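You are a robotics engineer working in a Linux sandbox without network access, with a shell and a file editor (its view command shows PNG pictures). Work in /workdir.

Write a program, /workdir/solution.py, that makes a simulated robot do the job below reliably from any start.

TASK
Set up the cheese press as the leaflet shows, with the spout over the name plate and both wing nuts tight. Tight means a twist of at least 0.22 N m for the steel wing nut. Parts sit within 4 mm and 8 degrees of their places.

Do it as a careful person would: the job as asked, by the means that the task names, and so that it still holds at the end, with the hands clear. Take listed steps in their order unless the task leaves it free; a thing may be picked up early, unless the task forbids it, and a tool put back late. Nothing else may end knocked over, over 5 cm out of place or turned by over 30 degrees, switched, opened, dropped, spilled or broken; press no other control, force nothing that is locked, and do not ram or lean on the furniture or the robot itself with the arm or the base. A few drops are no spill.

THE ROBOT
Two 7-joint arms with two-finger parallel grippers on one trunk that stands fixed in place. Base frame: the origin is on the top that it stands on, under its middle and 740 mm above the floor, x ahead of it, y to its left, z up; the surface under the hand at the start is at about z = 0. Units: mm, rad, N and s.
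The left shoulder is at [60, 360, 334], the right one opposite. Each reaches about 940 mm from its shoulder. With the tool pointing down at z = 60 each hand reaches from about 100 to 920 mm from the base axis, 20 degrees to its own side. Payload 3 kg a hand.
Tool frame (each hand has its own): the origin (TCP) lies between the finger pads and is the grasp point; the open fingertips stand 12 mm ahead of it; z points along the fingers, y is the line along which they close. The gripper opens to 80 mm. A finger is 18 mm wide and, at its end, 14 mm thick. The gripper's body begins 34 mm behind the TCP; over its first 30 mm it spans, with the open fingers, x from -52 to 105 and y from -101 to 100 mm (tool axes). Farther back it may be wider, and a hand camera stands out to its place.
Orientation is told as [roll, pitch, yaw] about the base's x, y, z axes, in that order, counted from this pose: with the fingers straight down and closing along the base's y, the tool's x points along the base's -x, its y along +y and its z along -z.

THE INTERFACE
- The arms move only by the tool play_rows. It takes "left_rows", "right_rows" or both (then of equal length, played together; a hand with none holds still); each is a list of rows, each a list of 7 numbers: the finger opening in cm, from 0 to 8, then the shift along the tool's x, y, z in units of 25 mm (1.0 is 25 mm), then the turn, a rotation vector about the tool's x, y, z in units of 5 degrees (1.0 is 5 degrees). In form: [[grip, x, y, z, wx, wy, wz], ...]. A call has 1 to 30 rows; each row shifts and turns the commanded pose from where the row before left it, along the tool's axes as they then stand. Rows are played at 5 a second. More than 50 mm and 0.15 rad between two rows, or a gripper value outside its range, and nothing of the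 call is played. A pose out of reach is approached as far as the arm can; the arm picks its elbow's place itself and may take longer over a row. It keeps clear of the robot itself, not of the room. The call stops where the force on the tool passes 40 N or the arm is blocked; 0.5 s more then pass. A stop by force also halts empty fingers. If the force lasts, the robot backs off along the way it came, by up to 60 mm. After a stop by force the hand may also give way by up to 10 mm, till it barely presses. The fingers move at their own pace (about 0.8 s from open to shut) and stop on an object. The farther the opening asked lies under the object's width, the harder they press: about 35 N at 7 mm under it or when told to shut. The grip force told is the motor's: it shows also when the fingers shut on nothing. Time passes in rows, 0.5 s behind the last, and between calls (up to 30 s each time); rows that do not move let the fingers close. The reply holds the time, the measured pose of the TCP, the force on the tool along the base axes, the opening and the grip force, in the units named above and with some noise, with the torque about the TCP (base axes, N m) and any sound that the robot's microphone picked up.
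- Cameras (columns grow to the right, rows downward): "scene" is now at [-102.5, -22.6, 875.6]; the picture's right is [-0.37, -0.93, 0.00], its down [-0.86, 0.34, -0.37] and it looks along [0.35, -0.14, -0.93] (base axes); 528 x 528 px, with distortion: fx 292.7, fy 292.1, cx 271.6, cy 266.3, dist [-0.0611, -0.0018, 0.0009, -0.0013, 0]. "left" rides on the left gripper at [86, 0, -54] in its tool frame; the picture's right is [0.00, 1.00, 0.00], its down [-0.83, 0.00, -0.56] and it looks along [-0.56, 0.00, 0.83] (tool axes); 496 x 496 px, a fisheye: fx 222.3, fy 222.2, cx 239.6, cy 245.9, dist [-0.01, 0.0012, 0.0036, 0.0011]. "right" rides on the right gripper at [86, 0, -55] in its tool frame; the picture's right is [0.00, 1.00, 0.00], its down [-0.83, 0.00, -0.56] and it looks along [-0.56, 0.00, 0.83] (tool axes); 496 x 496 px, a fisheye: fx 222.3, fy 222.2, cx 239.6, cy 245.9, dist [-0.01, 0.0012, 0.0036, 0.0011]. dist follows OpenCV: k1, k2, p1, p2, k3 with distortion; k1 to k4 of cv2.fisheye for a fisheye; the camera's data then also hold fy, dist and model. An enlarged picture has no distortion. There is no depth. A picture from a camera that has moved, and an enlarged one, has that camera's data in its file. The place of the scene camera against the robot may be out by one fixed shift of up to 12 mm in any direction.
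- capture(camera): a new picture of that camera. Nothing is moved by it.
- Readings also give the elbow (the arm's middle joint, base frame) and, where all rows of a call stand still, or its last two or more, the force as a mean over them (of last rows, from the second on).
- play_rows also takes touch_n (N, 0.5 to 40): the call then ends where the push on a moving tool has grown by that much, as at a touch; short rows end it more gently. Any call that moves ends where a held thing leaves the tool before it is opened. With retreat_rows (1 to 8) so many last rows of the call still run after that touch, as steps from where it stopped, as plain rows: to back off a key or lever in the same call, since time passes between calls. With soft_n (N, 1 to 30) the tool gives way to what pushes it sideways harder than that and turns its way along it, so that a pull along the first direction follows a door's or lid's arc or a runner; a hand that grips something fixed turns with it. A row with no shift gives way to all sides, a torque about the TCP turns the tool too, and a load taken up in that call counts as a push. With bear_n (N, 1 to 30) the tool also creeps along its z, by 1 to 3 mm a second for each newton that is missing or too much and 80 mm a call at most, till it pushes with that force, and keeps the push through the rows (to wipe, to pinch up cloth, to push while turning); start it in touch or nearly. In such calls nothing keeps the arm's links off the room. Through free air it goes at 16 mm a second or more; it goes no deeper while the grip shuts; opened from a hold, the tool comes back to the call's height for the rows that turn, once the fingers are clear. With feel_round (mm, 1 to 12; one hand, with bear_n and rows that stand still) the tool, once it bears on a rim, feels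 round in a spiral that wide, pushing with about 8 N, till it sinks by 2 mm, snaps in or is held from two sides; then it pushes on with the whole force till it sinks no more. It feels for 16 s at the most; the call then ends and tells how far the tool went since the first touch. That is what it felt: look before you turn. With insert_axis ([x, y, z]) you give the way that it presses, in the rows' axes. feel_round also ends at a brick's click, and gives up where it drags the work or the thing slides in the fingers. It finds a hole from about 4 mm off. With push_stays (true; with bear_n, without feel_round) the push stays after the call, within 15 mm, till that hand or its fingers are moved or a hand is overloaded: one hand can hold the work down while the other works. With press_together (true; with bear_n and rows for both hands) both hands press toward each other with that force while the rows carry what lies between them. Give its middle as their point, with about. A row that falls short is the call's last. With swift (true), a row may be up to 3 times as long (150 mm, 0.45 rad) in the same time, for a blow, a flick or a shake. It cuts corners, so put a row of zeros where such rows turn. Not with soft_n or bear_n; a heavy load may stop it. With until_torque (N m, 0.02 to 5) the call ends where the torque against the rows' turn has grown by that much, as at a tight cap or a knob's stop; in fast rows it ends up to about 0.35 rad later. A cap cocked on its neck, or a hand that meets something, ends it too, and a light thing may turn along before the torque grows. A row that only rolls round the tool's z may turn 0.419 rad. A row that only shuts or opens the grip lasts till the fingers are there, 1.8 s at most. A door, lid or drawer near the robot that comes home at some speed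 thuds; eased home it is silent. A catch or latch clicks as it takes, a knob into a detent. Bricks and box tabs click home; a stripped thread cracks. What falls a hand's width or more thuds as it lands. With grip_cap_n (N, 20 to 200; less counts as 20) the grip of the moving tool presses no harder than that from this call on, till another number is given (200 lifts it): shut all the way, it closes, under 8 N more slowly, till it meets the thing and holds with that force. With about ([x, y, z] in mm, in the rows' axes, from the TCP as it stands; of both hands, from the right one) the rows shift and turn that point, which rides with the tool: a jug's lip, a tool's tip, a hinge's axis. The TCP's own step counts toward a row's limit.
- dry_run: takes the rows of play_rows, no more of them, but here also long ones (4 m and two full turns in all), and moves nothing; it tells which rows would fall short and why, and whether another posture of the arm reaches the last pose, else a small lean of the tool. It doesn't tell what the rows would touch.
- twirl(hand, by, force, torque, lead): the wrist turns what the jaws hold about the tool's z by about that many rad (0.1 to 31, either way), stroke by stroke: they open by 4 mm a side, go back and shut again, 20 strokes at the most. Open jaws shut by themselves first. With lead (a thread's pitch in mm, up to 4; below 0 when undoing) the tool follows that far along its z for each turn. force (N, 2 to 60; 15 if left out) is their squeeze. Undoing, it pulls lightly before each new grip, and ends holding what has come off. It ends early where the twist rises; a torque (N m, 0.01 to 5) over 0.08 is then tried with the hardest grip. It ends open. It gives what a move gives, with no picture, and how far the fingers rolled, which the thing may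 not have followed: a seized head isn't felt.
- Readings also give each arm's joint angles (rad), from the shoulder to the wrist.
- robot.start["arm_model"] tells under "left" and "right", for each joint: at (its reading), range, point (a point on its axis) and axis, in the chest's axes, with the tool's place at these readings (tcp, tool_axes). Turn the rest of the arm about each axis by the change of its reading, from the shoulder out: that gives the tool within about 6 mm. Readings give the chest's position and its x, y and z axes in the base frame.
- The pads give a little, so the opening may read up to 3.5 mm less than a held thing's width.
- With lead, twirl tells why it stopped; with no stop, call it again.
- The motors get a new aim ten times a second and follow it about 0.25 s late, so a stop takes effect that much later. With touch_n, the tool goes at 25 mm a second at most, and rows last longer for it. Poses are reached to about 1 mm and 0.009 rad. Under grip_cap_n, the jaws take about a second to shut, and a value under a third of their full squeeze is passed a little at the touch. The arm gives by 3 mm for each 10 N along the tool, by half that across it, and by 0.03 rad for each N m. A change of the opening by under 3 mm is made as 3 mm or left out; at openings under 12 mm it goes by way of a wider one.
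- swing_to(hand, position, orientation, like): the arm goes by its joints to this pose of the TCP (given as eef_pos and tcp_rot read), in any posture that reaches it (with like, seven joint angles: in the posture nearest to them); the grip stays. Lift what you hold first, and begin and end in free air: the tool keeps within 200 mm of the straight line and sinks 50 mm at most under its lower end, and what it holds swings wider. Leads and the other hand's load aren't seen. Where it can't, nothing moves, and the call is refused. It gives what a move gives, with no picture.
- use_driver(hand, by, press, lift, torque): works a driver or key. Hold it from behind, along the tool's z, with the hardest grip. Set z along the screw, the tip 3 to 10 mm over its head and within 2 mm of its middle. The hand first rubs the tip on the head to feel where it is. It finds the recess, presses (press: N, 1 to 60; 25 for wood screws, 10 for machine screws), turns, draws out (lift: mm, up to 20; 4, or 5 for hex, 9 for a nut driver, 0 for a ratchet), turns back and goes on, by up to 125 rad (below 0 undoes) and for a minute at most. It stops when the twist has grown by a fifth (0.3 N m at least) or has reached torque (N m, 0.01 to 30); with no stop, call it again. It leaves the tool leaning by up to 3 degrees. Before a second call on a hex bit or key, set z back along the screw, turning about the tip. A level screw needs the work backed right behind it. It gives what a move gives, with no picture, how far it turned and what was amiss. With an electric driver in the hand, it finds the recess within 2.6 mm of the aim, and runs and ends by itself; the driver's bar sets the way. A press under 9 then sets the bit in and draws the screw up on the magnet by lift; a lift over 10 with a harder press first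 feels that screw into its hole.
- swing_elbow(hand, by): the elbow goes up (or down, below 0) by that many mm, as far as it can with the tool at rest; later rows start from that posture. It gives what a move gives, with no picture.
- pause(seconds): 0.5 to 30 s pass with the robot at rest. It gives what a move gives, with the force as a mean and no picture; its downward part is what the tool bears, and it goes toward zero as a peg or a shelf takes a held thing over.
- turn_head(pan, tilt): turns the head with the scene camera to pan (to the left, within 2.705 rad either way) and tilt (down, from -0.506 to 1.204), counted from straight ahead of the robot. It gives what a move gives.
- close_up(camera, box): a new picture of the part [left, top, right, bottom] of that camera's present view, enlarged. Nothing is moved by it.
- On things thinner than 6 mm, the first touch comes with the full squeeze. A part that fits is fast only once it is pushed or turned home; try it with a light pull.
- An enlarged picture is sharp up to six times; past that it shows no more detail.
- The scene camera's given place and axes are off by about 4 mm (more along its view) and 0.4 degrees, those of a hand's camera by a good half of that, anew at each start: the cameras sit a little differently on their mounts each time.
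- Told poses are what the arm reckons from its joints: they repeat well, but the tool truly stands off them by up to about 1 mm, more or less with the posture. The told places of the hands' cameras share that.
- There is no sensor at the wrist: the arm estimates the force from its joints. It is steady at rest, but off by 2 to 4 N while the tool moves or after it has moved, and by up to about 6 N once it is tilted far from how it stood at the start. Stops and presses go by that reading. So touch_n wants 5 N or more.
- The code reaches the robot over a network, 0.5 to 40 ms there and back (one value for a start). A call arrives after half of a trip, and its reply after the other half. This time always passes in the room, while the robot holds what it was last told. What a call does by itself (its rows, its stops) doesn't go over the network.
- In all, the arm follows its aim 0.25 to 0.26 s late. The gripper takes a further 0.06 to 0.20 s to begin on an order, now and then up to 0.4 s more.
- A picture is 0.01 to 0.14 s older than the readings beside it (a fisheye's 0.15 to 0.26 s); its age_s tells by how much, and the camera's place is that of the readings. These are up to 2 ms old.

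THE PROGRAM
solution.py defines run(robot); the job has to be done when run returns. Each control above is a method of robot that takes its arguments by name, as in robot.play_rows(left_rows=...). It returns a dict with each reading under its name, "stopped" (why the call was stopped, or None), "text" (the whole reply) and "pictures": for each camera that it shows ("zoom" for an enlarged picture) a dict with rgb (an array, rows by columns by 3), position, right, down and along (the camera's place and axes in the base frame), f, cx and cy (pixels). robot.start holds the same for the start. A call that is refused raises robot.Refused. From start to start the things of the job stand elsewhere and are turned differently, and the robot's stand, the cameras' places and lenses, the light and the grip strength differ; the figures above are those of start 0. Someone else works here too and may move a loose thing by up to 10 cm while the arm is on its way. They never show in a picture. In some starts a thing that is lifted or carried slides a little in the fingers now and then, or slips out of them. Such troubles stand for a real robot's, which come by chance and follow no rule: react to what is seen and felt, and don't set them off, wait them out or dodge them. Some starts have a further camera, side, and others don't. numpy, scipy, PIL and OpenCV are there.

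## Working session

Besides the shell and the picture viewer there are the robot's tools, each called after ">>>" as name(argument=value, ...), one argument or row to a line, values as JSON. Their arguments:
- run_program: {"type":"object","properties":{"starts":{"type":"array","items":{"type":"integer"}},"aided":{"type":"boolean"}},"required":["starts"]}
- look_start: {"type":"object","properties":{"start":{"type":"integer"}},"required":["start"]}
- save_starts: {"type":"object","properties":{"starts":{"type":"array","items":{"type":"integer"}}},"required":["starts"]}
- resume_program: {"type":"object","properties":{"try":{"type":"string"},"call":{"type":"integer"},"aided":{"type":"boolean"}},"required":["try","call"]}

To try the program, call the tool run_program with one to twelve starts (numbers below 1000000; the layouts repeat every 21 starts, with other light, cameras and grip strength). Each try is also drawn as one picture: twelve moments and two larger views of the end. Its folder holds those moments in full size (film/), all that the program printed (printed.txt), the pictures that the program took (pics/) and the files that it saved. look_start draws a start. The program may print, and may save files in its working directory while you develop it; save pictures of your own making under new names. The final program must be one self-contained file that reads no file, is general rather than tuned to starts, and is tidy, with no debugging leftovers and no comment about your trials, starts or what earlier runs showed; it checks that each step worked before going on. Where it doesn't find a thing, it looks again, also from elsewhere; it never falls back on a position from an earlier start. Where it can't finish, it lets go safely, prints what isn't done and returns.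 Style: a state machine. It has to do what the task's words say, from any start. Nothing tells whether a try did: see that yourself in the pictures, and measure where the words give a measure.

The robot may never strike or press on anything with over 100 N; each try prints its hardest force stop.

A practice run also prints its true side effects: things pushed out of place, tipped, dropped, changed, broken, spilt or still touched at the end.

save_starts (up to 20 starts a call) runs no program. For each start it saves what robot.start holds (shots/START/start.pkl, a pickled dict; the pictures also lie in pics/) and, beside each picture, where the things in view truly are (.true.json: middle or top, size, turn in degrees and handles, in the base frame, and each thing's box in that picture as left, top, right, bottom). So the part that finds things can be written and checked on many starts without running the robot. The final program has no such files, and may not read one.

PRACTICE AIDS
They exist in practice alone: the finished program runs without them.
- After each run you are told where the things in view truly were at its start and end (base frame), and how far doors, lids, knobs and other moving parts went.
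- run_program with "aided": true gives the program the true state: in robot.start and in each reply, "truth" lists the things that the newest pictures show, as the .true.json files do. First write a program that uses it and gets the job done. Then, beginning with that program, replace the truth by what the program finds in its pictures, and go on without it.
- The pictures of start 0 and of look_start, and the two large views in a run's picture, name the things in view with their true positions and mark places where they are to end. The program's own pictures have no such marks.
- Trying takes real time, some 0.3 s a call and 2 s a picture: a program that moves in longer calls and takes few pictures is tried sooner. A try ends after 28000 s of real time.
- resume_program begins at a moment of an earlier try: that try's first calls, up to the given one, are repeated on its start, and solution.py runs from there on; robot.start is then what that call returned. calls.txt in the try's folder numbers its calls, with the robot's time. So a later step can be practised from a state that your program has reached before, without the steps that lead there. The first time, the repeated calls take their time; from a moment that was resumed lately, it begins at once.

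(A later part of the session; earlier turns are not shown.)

View /workdir/runs/031_start28/film.png

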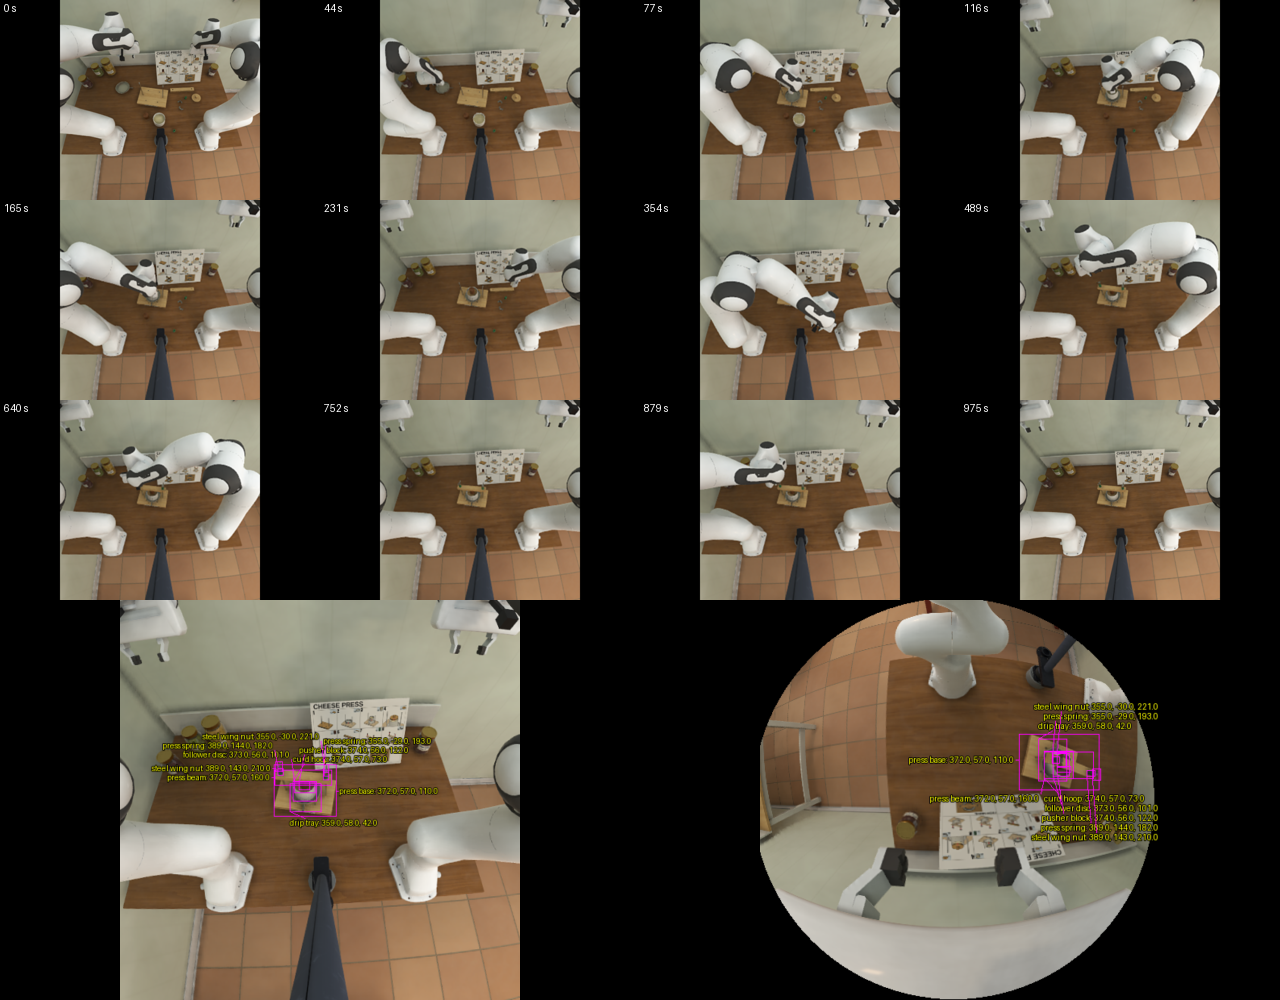

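```bash
cd /workdir && ls && wc -l src/*.py dev/*.py && cat mk.sh && cat src/j_job.py
```

```text
dev
last.sh
lay.py
mk.sh
mont.py
pics
runs
shots
solution.py
src
start0
summ.py
   109 src/a_head.py
   166 src/b_kin.py
   131 src/c_hand.py
   204 src/d_plan.py
   144 src/e_shape.py
   184 src/f_see.py
   161 src/g_kind.py
   178 src/h_find.py
   184 src/i_room.py
   610 src/j_job.py
   113 dev/aid.py
    17 dev/data.py
    41 dev/kin0.py
    14 dev/m2.py
    23 dev/m3.py
    12 dev/m4.py
    10 dev/m5.py
    12 dev/m6.py
    48 dev/mock.py
    36 dev/pv.py
     6 dev/res.py
    52 dev/shp.py
    14 dev/t1.py
    15 dev/t10.py
    26 dev/t2.py
    11 dev/t3.py
    14 dev/t4.py
    29 dev/t5.py
    15 dev/t6.py
    17 dev/t7.py
    26 dev/t8.py
    12 dev/t9.py
    20 dev/vis.py
  2654 total
#!/bin/sh
# usage: sh mk.sh [dev files...]
cd /workdir
python3 - "$@" <<'PY'
import glob,sys
parts=[open(f).read().rstrip('\n') for f in sorted(glob.glob('src/*.py'))]+[open('dev/'+f).read() for f in sys.argv[1:]]
open('solution.py','w').write('\n\n\n'.join(parts)+'\n')
PY
# ---------------------------------------------------------------------------------------------
# The steps of the leaflet, and how to carry them out
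# ---------------------------------------------------------------------------------------------
HOVERS, CLEAR_OF_RODS = (90.0, 50.0), 255.0
FINGER_TIPS = np.array([(x, y, 12.0) for x in (-9, 9) for y in (-22, 22)])
PROBES = np.array([(0, 0, 0), (1.4, 0, 0), (-1.4, 0, 0), (0, 1.4, 0), (0, -1.4, 0), (2.8, 0, 0), (-2.8, 0, 0)], float)
IN_HAND = np.array([4.0, 0.7, 4.0, 0.04, 0.1, 0.04])
JUST_GRIPPED = np.array([2.0, 2.0, 0, 0, 0, 0.08])


@dataclass
class Step:
    """A part's seat in the base's frame, the turns that it may have there, and the guide that it goes into or over.

    Heights are those of the part's foot: it is lined up at over, goes in gently down to through, and is let down
    to low; it sits right if it gets down to high.
    """
    kind: Kind
    seat: Pose
    turns: list
    guide: Shape
    over: float
    through: float
    low: float
    high: float

    @property
    def on_rod(self):
        return self.over > ROD_TOP


ROD_ENDS = twice(ROD_END.at(flat(ROD_X, 0)))
STEPS = [Step(TRAY, flat(0, 0, 32), yaws(1), BASE.shape, 57, 40, 29.5, 35),
         Step(HOOP, flat(0, 0, 36), yaws(16), TRAY_SHAPE.at(flat(0, 0, 32)), 64, 44, 33.5, 38.5),
         Step(FOLLOWER, flat(0, 0, 84), yaws(12), HOOP_SHAPE.at(flat(0, 0, 36)), 120, 106, 82, 88),
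         Step(PUSHER, flat(0, 0, 96), yaws(12), HOOP_SHAPE.at(flat(0, 0, 36)) + FOLLOWER_SHAPE.at(flat(0, 0, 84)),
              126, 112, 94, 100),
         Step(BEAM, flat(0, 0, 148), yaws(2), ROD_ENDS, 226, 213, 146.5, 152),
         *(Step(SPRING, flat(x, 0, 170), yaws(12), ROD_END.at(flat(x, 0)), 226, 213, 172.5, 190) for x in (-ROD_X, ROD_X)),
         *(Step(NUT, flat(x, 0, 209), yaws(12), ROD_END.at(flat(x, 0)), 226, 213, 210.5, 214) for x in (-ROD_X, ROD_X))]


@dataclass
class Plan:
    """A hand takes a thing, seen as lying at pose, by a grasp and brings it to one of the aims."""
    cost: float
    thing: Thing
    pose: Pose
    grasp: Pose
    pick: Reach
    put: Reach
    aims: list
    to_press: bool


def level(tool, floor):
    """Whether the jaws come from above, close level and stay over the floor."""
    return abs(tool.R[2, 1]) < 0.15 and tool.R[2, 2] < -0.3 and tool.apply(FINGER_TIPS)[:, 2].min() > floor + 0.3


class Chooser:
    """Chooses the hand, the grasp and the postures with which a part is moved."""

    def __init__(self, planner, room):
        self.planner, self.room = planner, room

    def touches(self, step):
        """What the fingers may come close to at the step's seat."""
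        return ("board", *self.room.placed, *(("rods",) if step.on_rod else ()))

    def puts(self, hand, step, grasps, aims, to_press, idle):
        """Reaches that lay the part at the aims (pose and cost), with the grasp and the aim of each."""
        pairs = [(grasp, aim, cost) for grasp in grasps for aim, cost in aims if to_press or level(aim @ grasp.pose, 0)]
        ways = [[aim @ grasp.pose, (aim @ grasp.pose).shifted(UP * (CLEAR_OF_RODS - aim.p[2] if to_press else HOVERS[0]))]
                for grasp, aim, _ in pairs]
        reaches = self.planner.reaches(hand, ways, Load(step.kind.opening), self.touches(step) if to_press else ("table",),
                                       [cost for *_, cost in pairs], idle)
        return [(reach, *pairs[reach.index][:2]) for reach in reaches]

    def picks(self, hand, step, thing, grasps, idle):
        """Reaches that take the thing, with the grasp and the thing's pose of each; from less high if need be."""
        floor = thing.shape.corners[:, 2].min()
        pairs = [(grasp, thing.pose @ spin) for grasp in grasps for spin in thing.kind.spins
                 if level(thing.pose @ spin @ grasp.pose, floor)]
        touches = (thing, "table", *(self.touches(step) if thing.on_press else ()))
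        for lift in (CLEAR_OF_RODS - floor,) if thing.on_press else HOVERS:
            ways = [[pose @ grasp.pose, (pose @ grasp.pose).shifted(UP * lift)] for grasp, pose in pairs]
            reaches = self.planner.reaches(hand, ways, Load(thing.kind.opening), touches,
                                           [2.0 * (lift < HOVERS[0])] * len(ways), idle)
            if reaches:
                break
        return [(reach, *pairs[reach.index]) for reach in reaches]

    def seat_aims(self, step):
        return [(self.room.base.pose @ step.seat @ spin, 0.0) for spin in step.turns]

    def table_aims(self, thing):
        """Poses on free spots of the table, upright or lying as the thing does now."""
        foot = thing.shape.corners[:, 2].min()
        rests = [(ORIGIN, 0.0)]
        if thing.pose.R[2, 2] < 0.9 and not thing.on_press:
            rests.append((thing.pose.shifted(-at_height(thing.middle, foot)), 2.0))
        return [(flat(*spot) @ spin @ rest, cost + more) for spot, cost in self.room.free_spots(thing, 3)
                for spin in yaws(8) for rest, more in rests]

    def plans(self, step, thing, grasps, to_press, idle):
        plans, aims = [], self.seat_aims(step) if to_press else self.table_aims(thing)
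        for hand in self.planner.hands:
            picks = self.picks(hand, step, thing, grasps, idle)
            usable = list(dict.fromkeys(grasp for _, grasp, _ in picks))[:None if to_press else 6]
            puts = self.puts(hand, step, usable, aims, to_press, idle)
            for grasp in usable:
                own = [put for put, taken, _ in puts if taken is grasp][:40]
                for pick, _, pose in [entry for entry in picks if entry[1] is grasp][:12] if own else ():
                    put = min(own, key=lambda reach: reach.cost_from(pick.entry))
                    cost = grasp.cost + pick.cost_from(hand.q) + put.cost_from(pick.entry)
                    plans.append(Plan(cost, thing, pose, grasp.pose, pick, put, aims, to_press))
        return plans

    def passable(self, plan):
        """Whether the other arm gets out of the way, and this one has a way to the thing and one with it."""
        planner, hand, idle = self.planner, plan.pick.hand, plan.pick.idle
        mate = planner.other(hand)
        if not (planner.route(mate, mate.q, idle, mate.load, hand.q) and planner.route(hand, hand.q, plan.pick.entry, Load(80.0), idle)):
            return False
        own = planner.solids.pop(plan.thing)
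        way = planner.route(hand, plan.pick.entry, plan.put.entry, plan.thing.kind.load(plan.grasp.inverse()), idle)
        planner.solids[plan.thing] = own
        return way is not None

    def best(self, step, things, to_press, idle, whim):
        """The best plan that is passable. Awkward grasps are only weighed if the easy ones give nothing good."""
        plans, least = [], -1.0
        for most in (0.1, 1.3, 2.5, np.inf):
            grasps = [grasp for grasp in step.kind.grasps if least < grasp.cost <= most and (grasp.seats or not to_press)]
            plans += [plan for thing in things if grasps for plan in self.plans(step, thing, grasps, to_press, idle)]
            if min((plan.cost for plan in plans), default=np.inf) < most + 4:
                break
            least = most
        plans.sort(key=lambda plan: plan.cost + whim * self.planner.random.random())
        return next((plan for plan in plans[:8] if self.passable(plan)), None)

    def choose(self, step, whim):
        """A plan straight to the seat or, failing that, to a better place on the table."""
        things = [thing for thing in self.room.loose if thing.kind is step.kind]
        things = [thing for thing in things if thing.on_press] or things
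        for to_press in (True, False):
            for idle in IDLE:
                if plan := self.best(step, things, to_press, idle, whim):
                    return plan
        raise Trouble(f"no arm can move the {step.kind.name}")


# ---------------------------------------------------------------------------------------------
# Turning a wing nut: the half shut jaws push its wings round like a fork
# ---------------------------------------------------------------------------------------------
FORK_Z, FORK_ENTRY, FORK_GAP, FORK_OPEN = 223.0, 275.0, 20.0, 54.0
FORK_LEAD, STROKE, OVERRUN = 0.35, np.pi + 0.38, 0.5
FAST, SLOW = 0.4, 0.07
NUT_SEAT, NUT_PITCH = 202.0, 1.25
SNUG, TIGHT = 0.45, 0.55


class Fork:
    """A hand over a rod. Its roll counts clockwise from the yaw at which its strokes begin."""

    def __init__(self, hand, centre, yaw):
        self.hand, self.centre, self.yaw = hand, centre, yaw

    @staticmethod
    def way(centre, yaw):
        rolls = np.linspace(STROKE + OVERRUN, 0, 4)
        return [*(Pose(at_height(centre, FORK_Z), tool_down(yaw - roll)) for roll in rolls),
                Pose(at_height(centre, FORK_ENTRY), tool_down(yaw))]

    def roll_of(self, pose):
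        return (self.yaw - heading(-pose.R[:, 0]) + 1) % (2 * np.pi) - 1

    def roll_to(self, roll, pace, **options):
        stop = self.hand.roll(roll - self.roll_of(self.hand.aim), pace, **options)
        if stop and "torque" not in stop:
            raise Trouble(f"the {self.hand.side} arm was stopped: {stop}")
        return stop

    def centre_up(self, z):
        self.hand.settle(Pose(at_height(self.centre, z), tool_down(heading(-self.hand.aim.R[:, 0]))))

    def holds(self):
        """After a stop: whether the nut stops the hand again at the same place, under a harder twist."""
        for _ in range(5):
            before = self.roll_of(self.hand.pose)
            self.roll_to(before - 0.25, 2 * SLOW)
            if not self.roll_to(min(before + 0.35, STROKE + OVERRUN), SLOW, until_torque=TIGHT):
                return False
            if self.roll_of(self.hand.pose) - before < 0.1:
                return True
        return False

    def tighten(self, nut):
        """Strokes till the nut holds; fast only while it is surely far from its seat."""
        fast = int((nut.pose.p[2] - NUT_SEAT - 2.3) / (NUT_PITCH / 2))
        start = (self.yaw - nut.pose.yaw + FORK_LEAD) % np.pi
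        for stroke in range(max(fast, 0) + 14):
            self.roll_to(start, FAST)
            if start:
                self.centre_up(FORK_Z)
            self.hand.jaws(FORK_GAP)
            pace, torque = (FAST, 2 * SNUG) if stroke < fast else (SLOW, SNUG)
            stop = self.roll_to(STROKE, pace, until_torque=torque)
            tight = bool(stop) and self.holds()
            reached = self.roll_of(self.hand.aim)
            if stop:
                self.roll_to(reached - 0.3, 2 * SLOW)
            self.hand.jaws(FORK_OPEN)
            if tight:
                nut.pose = flat(*self.centre[:2], NUT_SEAT, self.yaw - reached + STROKE - np.pi + FORK_LEAD)
                return
            start = (reached - STROKE) % np.pi if stop else 0.0
        raise Trouble("the wing nut does not get tight")


# ---------------------------------------------------------------------------------------------
# The job
# ---------------------------------------------------------------------------------------------
class State(Enum):
    START = auto()
    SURVEY = auto()
    READ_PLATE = auto()
    CHOOSE = auto()
    APPROACH = auto()
    GRASP = auto()
    CARRY = auto()
    SEAT = auto()
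    LAY_DOWN = auto()
    CHECK = auto()
    TIGHTEN = auto()
    FINISH = auto()
    RECOVER = auto()
    GIVE_UP = auto()
    DONE = auto()


MOST_SETBACKS, MOST_STATES = 9, 400
STATION_TURNS = (0.0, 0.55, -0.45)


class Job:
    def __init__(self, robot):
        self.link = Link(robot)
        self.hands = [Hand(self.link, side) for side in ("left", "right")]
        self.eyes = {hand: Eye(hand) for hand in self.hands}
        self.room, self.planner = Room(), Planner(self.hands)
        self.chooser = Chooser(self.planner, self.room)
        self.ready = self.plate_known = False
        self.plan = self.aim = self.grip = self.grip_seen = None
        self.to_tighten = [-2, -1, -2]
        self.setbacks = 0

    def run(self):
        state = State.START
        for count in range(MOST_STATES + 1):
            if count == MOST_STATES or self.setbacks > MOST_SETBACKS:
                state = State.GIVE_UP
            self.planner.solids = self.room.solids()
            try:
                state = getattr(self, state.name.lower())()
            except Trouble as trouble:
                print(f"{state.name.lower()}: {trouble}")
                self.setbacks += 1
                state = State.RECOVER
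            if state is State.DONE:
                return

    @property
    def step(self):
        return STEPS[len(self.room.placed)]

    @property
    def hand(self):
        return self.plan.pick.hand

    @property
    def eye(self):
        return self.eyes[self.hand]

    @property
    def held(self):
        """The shape of the thing in the hand."""
        return self.plan.thing.kind.shape.at(self.hand.pose @ self.grip)

    def next_task(self):
        if not self.plate_known:
            return State.READ_PLATE
        if len(self.room.placed) == len(STEPS):
            return State.TIGHTEN if self.to_tighten else State.FINISH
        return State.CHOOSE if self.in_sight() else State.SURVEY

    def in_sight(self):
        return len(self.room.placed) == len(STEPS) or any(thing.kind is self.step.kind for thing in self.room.loose)

    def park_both(self):
        for hand in sorted(self.hands, key=lambda hand: -abs(hand.pose.p[1])):
            self.planner.park(hand)

    # -- Looking round -------------------------------------------------------------------------
    def start(self):
        """Lifts both hands out of the cameras' way, and calibrates the cameras."""
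        if max(hand.pose.p[2] for hand in self.hands) < 420:
            self.link.call("play_rows", **{f"{hand.side}_rows": [hand.row((0, 0, -up)) for up in (20, 40, 40, 40, 20)]
                                           for hand in self.hands})
        for hand in self.hands:
            hand.aim = hand.pose
        self.park_both()
        for eye in self.eyes.values():
            eye.calibrate()
        self.ready = True
        return State.SURVEY

    def survey(self):
        """Looks over the table from above, from other places too if what is needed next does not show."""
        wanted = [step.kind for step in STEPS[len(self.room.placed):]]
        self.park_both()
        for station in STATION_TURNS:
            views = []
            for hand, eye in self.eyes.items():
                self.planner.travel(hand, PARK + station * np.eye(7)[0] * hand.chain.mirror[1])
                views.append(eye.plan_view())
                self.planner.park(hand)
            self.room.survey(views, wanted)
            self.planner.solids = self.room.solids()
            if self.room.base and self.in_sight():
                return self.next_task()
        raise Trouble(f"the {self.step.kind.name if self.room.base else 'base'} is not to be seen")

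    def read_plate(self):
        """Looks at a long side of the base: the name plate is grey, where the wood beside it is yellow."""
        base = self.room.base
        for sides in ((1, -1), (1,), (-1,)):
            stands = [(side, flat(x, side * y, 190, heading((-x, side * (BOARD_HALF[1] - y))) + off), abs(off) + abs(x) / 90)
                      for side in sides for x in (0, -70, 70) for y in (160, 200) for off in (0, -0.6, 0.6, -1.2, 1.2)]
            ways = [[base.pose @ stand @ Pose(NONE, tool_down(0)), base.pose @ stand @ Pose(UP * 60, tool_down(0))]
                    for _, stand, _ in stands]
            reaches = [reach for hand in self.hands
                       for reach in self.planner.reaches(hand, ways, Load(80.0), costs=[cost for *_, cost in stands])]
            if not reaches:
                continue
            reach = self.planner.enter(reaches)
            reach.hand.move(ways[reach.index][0])
            view, side = self.eyes[reach.hand].wide(), stands[reach.index][0]
            reach.hand.move(ways[reach.index][1])
            if not self.room.fit_press([view], 12):
                raise Trouble("the base is not where it was seen")
            greyness = self.room.greyness(view, side)
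            if greyness > 0.2 or abs(greyness) < 0.08:
                if (side > 0) == (greyness > 0.2):
                    base.pose = base.pose @ HALF_TURN
                self.plate_known = True
                return self.next_task()
        raise Trouble("the name plate is not to be seen")

    # -- Taking a part -------------------------------------------------------------------------
    def choose(self):
        self.plan = self.chooser.choose(self.step, 1.5 * self.setbacks)
        self.plan.thing.pose = self.plan.pose
        return State.APPROACH

    def look_at(self, thing, reach):
        """Fits the thing anew; tells whether it is there."""
        views = self.eye.views(self.eye.wide(), thing.shape, reach)
        if self.room.refit(thing, views, reach):
            return True
        self.room.doubted.append((thing.kind, thing.middle))
        raise Trouble(f"the {thing.kind.name} is not where it was seen")

    def approach(self):
        """Goes over the thing, and looks at it from there and from just above it."""
        plan, hand, thing = self.plan, self.hand, self.plan.thing
        self.planner.enter([plan.pick])
        hand.jaws(thing.kind.opening)
        self.look_at(thing, 14)
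        distance, angle = thing.pose.apart(plan.pose)
        if distance > 12 or angle > 0.3:
            return State.CHOOSE
        tool = thing.pose @ plan.grasp
        above = thing.shape.corners[:, 2].max() + 10 - tool.apply(FINGER_TIPS)[:, 2].min()
        hand.move(Pose(at_height(tool.p, hand.aim.p[2]), tool.R))
        hand.feel_down(tool.p[2] + above, 5, 8)
        self.look_at(thing, 6)
        return State.GRASP

    def grasp(self):
        hand, thing = self.hand, self.plan.thing
        tool = thing.pose @ self.plan.grasp
        hand.settle(Pose(at_height(tool.p, hand.aim.p[2]), tool.R))
        hand.feel_down(tool.p[2])
        if hand.pose.p[2] > tool.p[2] + 3:
            raise Trouble(f"the fingers do not get round the {thing.kind.name}")
        hand.jaws(0)
        if not self.gripping():
            raise Trouble(f"the jaws missed the {thing.kind.name}")
        views = self.eye.views(self.eye.wide(), thing.shape, 5)
        thing.pose = refine(thing.kind.shape, thing.pose, views, JUST_GRIPPED, 2.5).pose
        self.grip = hand.pose.inverse() @ thing.pose
        self.grip_seen = hand.pose.inverse() @ self.fit_in_hand(views, self.grip).pose
        self.room.loose.remove(thing)
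        hand.load = thing.kind.load(self.grip, hand.gap)
        hand.rise(hand.chain.pose(self.plan.pick.entry).p[2], 15)
        return State.CARRY

    def gripping(self):
        least, most = self.plan.thing.kind.width
        return self.hand.opening == 0 and least < self.hand.gap < most

    def fit_in_hand(self, views, grip):
        return refine(self.plan.thing.kind.shape, self.hand.pose @ grip, views, IN_HAND, 2.5, self.hand.pose.R)

    def check_grip(self, wide):
        """Makes sure that the thing is still in the hand, and follows it if it has slid in the fingers."""
        kind, seen = self.plan.thing.kind, self.grip_seen
        if not self.gripping():
            raise Trouble(f"the {kind.name} has slipped out")
        views = self.eye.views(wide, self.held, 8)
        slid = [Pose(np.array([x, 0, z]), turn((0, 1, 0), angle)) @ seen
                for x, z, angle in ((5, 0, 0), (-5, 0, 0), (0, 5, 0), (4, 5, 0), (-4, 5, 0), (0, 2, 0.15), (0, 2, -0.15))]
        slid += [seen @ flat(0, 0, 0, angle) for angle in (-0.12, 0.12) if kind is TRAY]
        same = self.fit_in_hand(views, seen)
        best = max((self.fit_in_hand(views, grip) for grip in slid), key=lambda fit: fit.match)
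        best = best if best.match > same.match + 0.05 else same
        now = self.hand.pose.inverse() @ best.pose
        if best.match > SEEN and np.abs(now.apply(kind.shape.corners) - seen.apply(kind.shape.corners)).max() > 0.8:
            self.grip, self.grip_seen = now @ seen.inverse() @ self.grip, now

    # -- Bringing it to its place --------------------------------------------------------------
    def carry(self):
        plan = self.plan
        self.check_grip(self.eye.wide())
        aims = self.chooser.seat_aims(self.step) if plan.to_press else plan.aims
        puts = self.chooser.puts(self.hand, self.step, [Grasp(self.grip.inverse(), 0.0)], aims, plan.to_press,
                                 plan.pick.idle)
        reach = self.planner.enter([put for put, _, _ in puts], plan.put.entry)
        self.aim = next(aim for put, _, aim in puts if put is reach)
        return State.SEAT if plan.to_press else State.LAY_DOWN

    def tool_for(self, pose, z):
        """The tool's pose that holds the thing over the pose, with its foot at the height."""
        return Pose(at_height(pose.p, z), pose.R) @ self.grip.inverse()

    def lookout(self, step, aim):
        """The nearest place beside the seat from which the held part does not hide the guide."""
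        tool = self.tool_for(aim, step.over + 8)
        guide, kind = step.guide.at(self.room.base.pose), step.kind
        cover = gripper_shape(self.hand.gap) + kind.shape.at(self.grip)
        shifts = np.vstack([circle(radius, 0, 8) for radius in (18, 30, 45)]) @ yawed(heading(tool.R[:, 1])).T

        def worth(place):
            shown = guide.outline(place.apply(CAMERA), cover.at(place))[3].sum() / guide.outline(place.apply(CAMERA), NOTHING)[3].sum()
            return shown - np.linalg.norm(place.p - tool.p) / 300

        places = sorted((tool.shifted(shift) for shift in shifts), key=worth, reverse=True)
        return next((place for place in places if self.planner.allows(self.hand, place, ())), tool)

    def seat(self):
        """Lines the part up with its guide by sight, and feels it down; tries beside that if it does not go in."""
        step, hand, room = self.step, self.hand, self.room
        wide, place = self.eye.wide(), room.base.pose.inverse() @ self.aim
        self.check_grip(wide)
        if not room.fit_press([wide], 10, self.held):
            raise Trouble("the press is not where it was seen")
        press = room.base.pose
        for probe in PROBES:
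            hand.move(self.tool_for(press @ place, hand.aim.apply(self.grip.p)[2]))
            hand.move(self.lookout(step, press @ place) if step.on_rod else self.tool_for(press @ place, step.over), 20)
            wide = self.eye.wide()
            self.check_grip(wide)
            freedom = ON_TABLE if len(step.turns) < 3 else ROUND_ON_TABLE
            fit = locate(step.guide, [press], self.eye.views(wide, step.guide.at(press), 8), 5, freedom, self.held)
            press = fit.pose if fit.match > SEEN else press
            self.aim = (press @ place).shifted(yawed(heading(hand.aim.R[:, 1]) + np.pi / 2) @ probe)
            hand.move(self.tool_for(self.aim, hand.aim.apply(self.grip.p)[2]))
            hand.settle(self.tool_for(self.aim, step.over), 0.3)
            if self.let_in(step):
                self.let_go()
                return State.CHECK
            hand.rise(self.tool_for(self.aim, step.over).p[2], 10)
        raise Trouble(f"the {step.kind.name} does not go in")

    def let_in(self, step):
        for z, pace in ((step.through, 2.0), (step.low + 6, 5.0), (step.low, 2.0)):
            if z < self.hand.aim.apply(self.grip.p)[2]:
                self.hand.feel_down(self.tool_for(self.aim, z).p[2], pace)
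                foot = self.hand.pose.apply(self.grip.p)[2]
                if foot > z + 2:
                    return foot < step.high
        return True

    def let_go(self):
        thing = self.plan.thing
        thing.pose, self.grip = self.aim, None
        self.hand.jaws(thing.kind.opening)
        self.hand.move(self.hand.aim.shifted(UP * 40), 15)

    def lay_down(self):
        thing = self.plan.thing
        self.check_grip(self.eye.wide())
        self.hand.settle(self.tool_for(self.aim, self.aim.p[2] + 20))
        self.hand.feel_down(self.tool_for(self.aim, self.aim.p[2] - 1).p[2], 2.5)
        self.let_go()
        thing.on_press = False
        self.room.loose.append(thing)
        self.hand.move(self.hand.aim.shifted(UP * (HOVERS[0] - 40)))
        return State.SURVEY if self.setbacks else State.CHOOSE

    def check(self):
        """Looks whether the part sits at its place; if not, it is taken again."""
        thing, step, room = self.plan.thing, self.step, self.room
        wide = self.eye.wide()
        views = self.eye.views(wide, thing.shape, 8)
        self.hand.rise(self.hand.aim.p[2] - 40 + CLEAR_OF_RODS - step.seat.p[2])
        thing.on_press = True
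        if not room.refit(thing, views, 6):
            raise Trouble(f"the {thing.kind.name} is not seen at its place")
        distance, angle = thing.pose.apart(self.aim)
        if distance > 3.3 or (thing.kind is TRAY and angle > np.radians(5)):
            room.loose.append(thing)
            self.setbacks += 1
            return State.CHOOSE
        room.placed.append(thing)
        self.setbacks = 0
        return self.next_task()

    # -- The wing nuts -------------------------------------------------------------------------
    def tighten(self):
        nut = self.room.placed[self.to_tighten[0]]
        angles = np.arange(12) * np.pi / 6
        ways = [Fork.way(nut.pose.p, yaw) for yaw in angles]
        reach = self.planner.enter([reach for idle in IDLE for hand in self.hands for reach in self.planner.reaches(
            hand, ways, Load(FORK_OPEN), ("rods", *self.room.placed), [5.0 * (idle is not PARK)] * len(ways), idle)])
        fork = Fork(reach.hand, nut.pose.p, angles[reach.index])
        self.sight_nut(fork, nut)
        reach.hand.feel_down(FORK_Z)
        if reach.hand.pose.p[2] > FORK_Z + 2:
            raise Trouble("the fingers do not get round the wing nut")
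        fork.tighten(nut)
        reach.hand.rise(FORK_ENTRY)
        self.to_tighten.pop(0)
        self.setbacks = 0
        return self.next_task()

    def sight_nut(self, fork, nut):
        """Finds the nut's place, height and turn from two sides, and centres the hand over it."""
        eye, views = self.eyes[fork.hand], []
        fork.hand.jaws(FORK_OPEN)
        fork.centre_up(FORK_ENTRY - 20)
        for roll in (0.0, 2.6):
            fork.roll_to(roll, FAST)
            views += eye.views(eye.wide(), nut.shape, 8)
        guesses = [nut.pose @ flat(0, 0, 0, yaw) for yaw in np.arange(0, np.pi, 0.2)]
        fit = locate(NUT_SHAPE, guesses, views, 6, np.array([10, 10, 5, 0, 0, 0.3]))
        if fit.match < SEEN:
            raise Trouble("the wing nut is not seen on its rod")
        nut.pose, fork.centre = fit.pose, fit.pose.p
        fork.centre_up(FORK_ENTRY - 20)

    def finish(self):
        self.park_both()
        print("The cheese press is set up, and both wing nuts are tight.")
        return State.DONE

    # -- Setbacks ------------------------------------------------------------------------------
    def back_off(self):
        """Takes the hands straight up out of the work, with empty jaws opened first."""
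        for hand in self.hands:
            hand.aim = hand.pose
            if not (self.grip and hand is self.hand) and (hand.opening == 0 or hand.opening == FORK_GAP):
                hand.jaws(FORK_OPEN if hand.opening else self.plan.thing.kind.opening)
            for z in (hand.pose.p[2] + 40, 140, 200, 260, 320):
                goal = Pose(at_height(hand.aim.p, z), hand.aim.R)
                if hand.aim.p[2] < min(z, 320) and hand.chain.follow(hand.q[None], goal.p[None], goal.R[None], 3)[1][0]:
                    hand.rise(z, 15)

    def recover(self):
        if not self.ready:
            return State.START
        self.link.call("pause", seconds=2.0)
        if self.grip and not self.gripping():
            self.grip = None
        self.back_off()
        if self.grip is None:
            return State.SURVEY
        if self.setbacks % 2 == 0:
            self.plan.aims, self.plan.to_press = self.chooser.table_aims(self.plan.thing), False
        return State.CARRY

    def give_up(self):
        try:
            self.back_off()
            if self.grip:
                self.plan.aims, self.plan.to_press = self.chooser.table_aims(self.plan.thing), False
                self.carry()
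                self.lay_down()
            self.park_both()
        except Trouble as trouble:
            print(f"give up: {trouble}")
        left = [f"the {step.kind.name} is not in place" for step in STEPS[len(self.room.placed):]]
        print("Not done:", "; ".join(left + ["the wing nuts are not known to be tight"] * bool(self.to_tighten)))
        return State.DONE


def run(robot):
    Job(robot).run()
```

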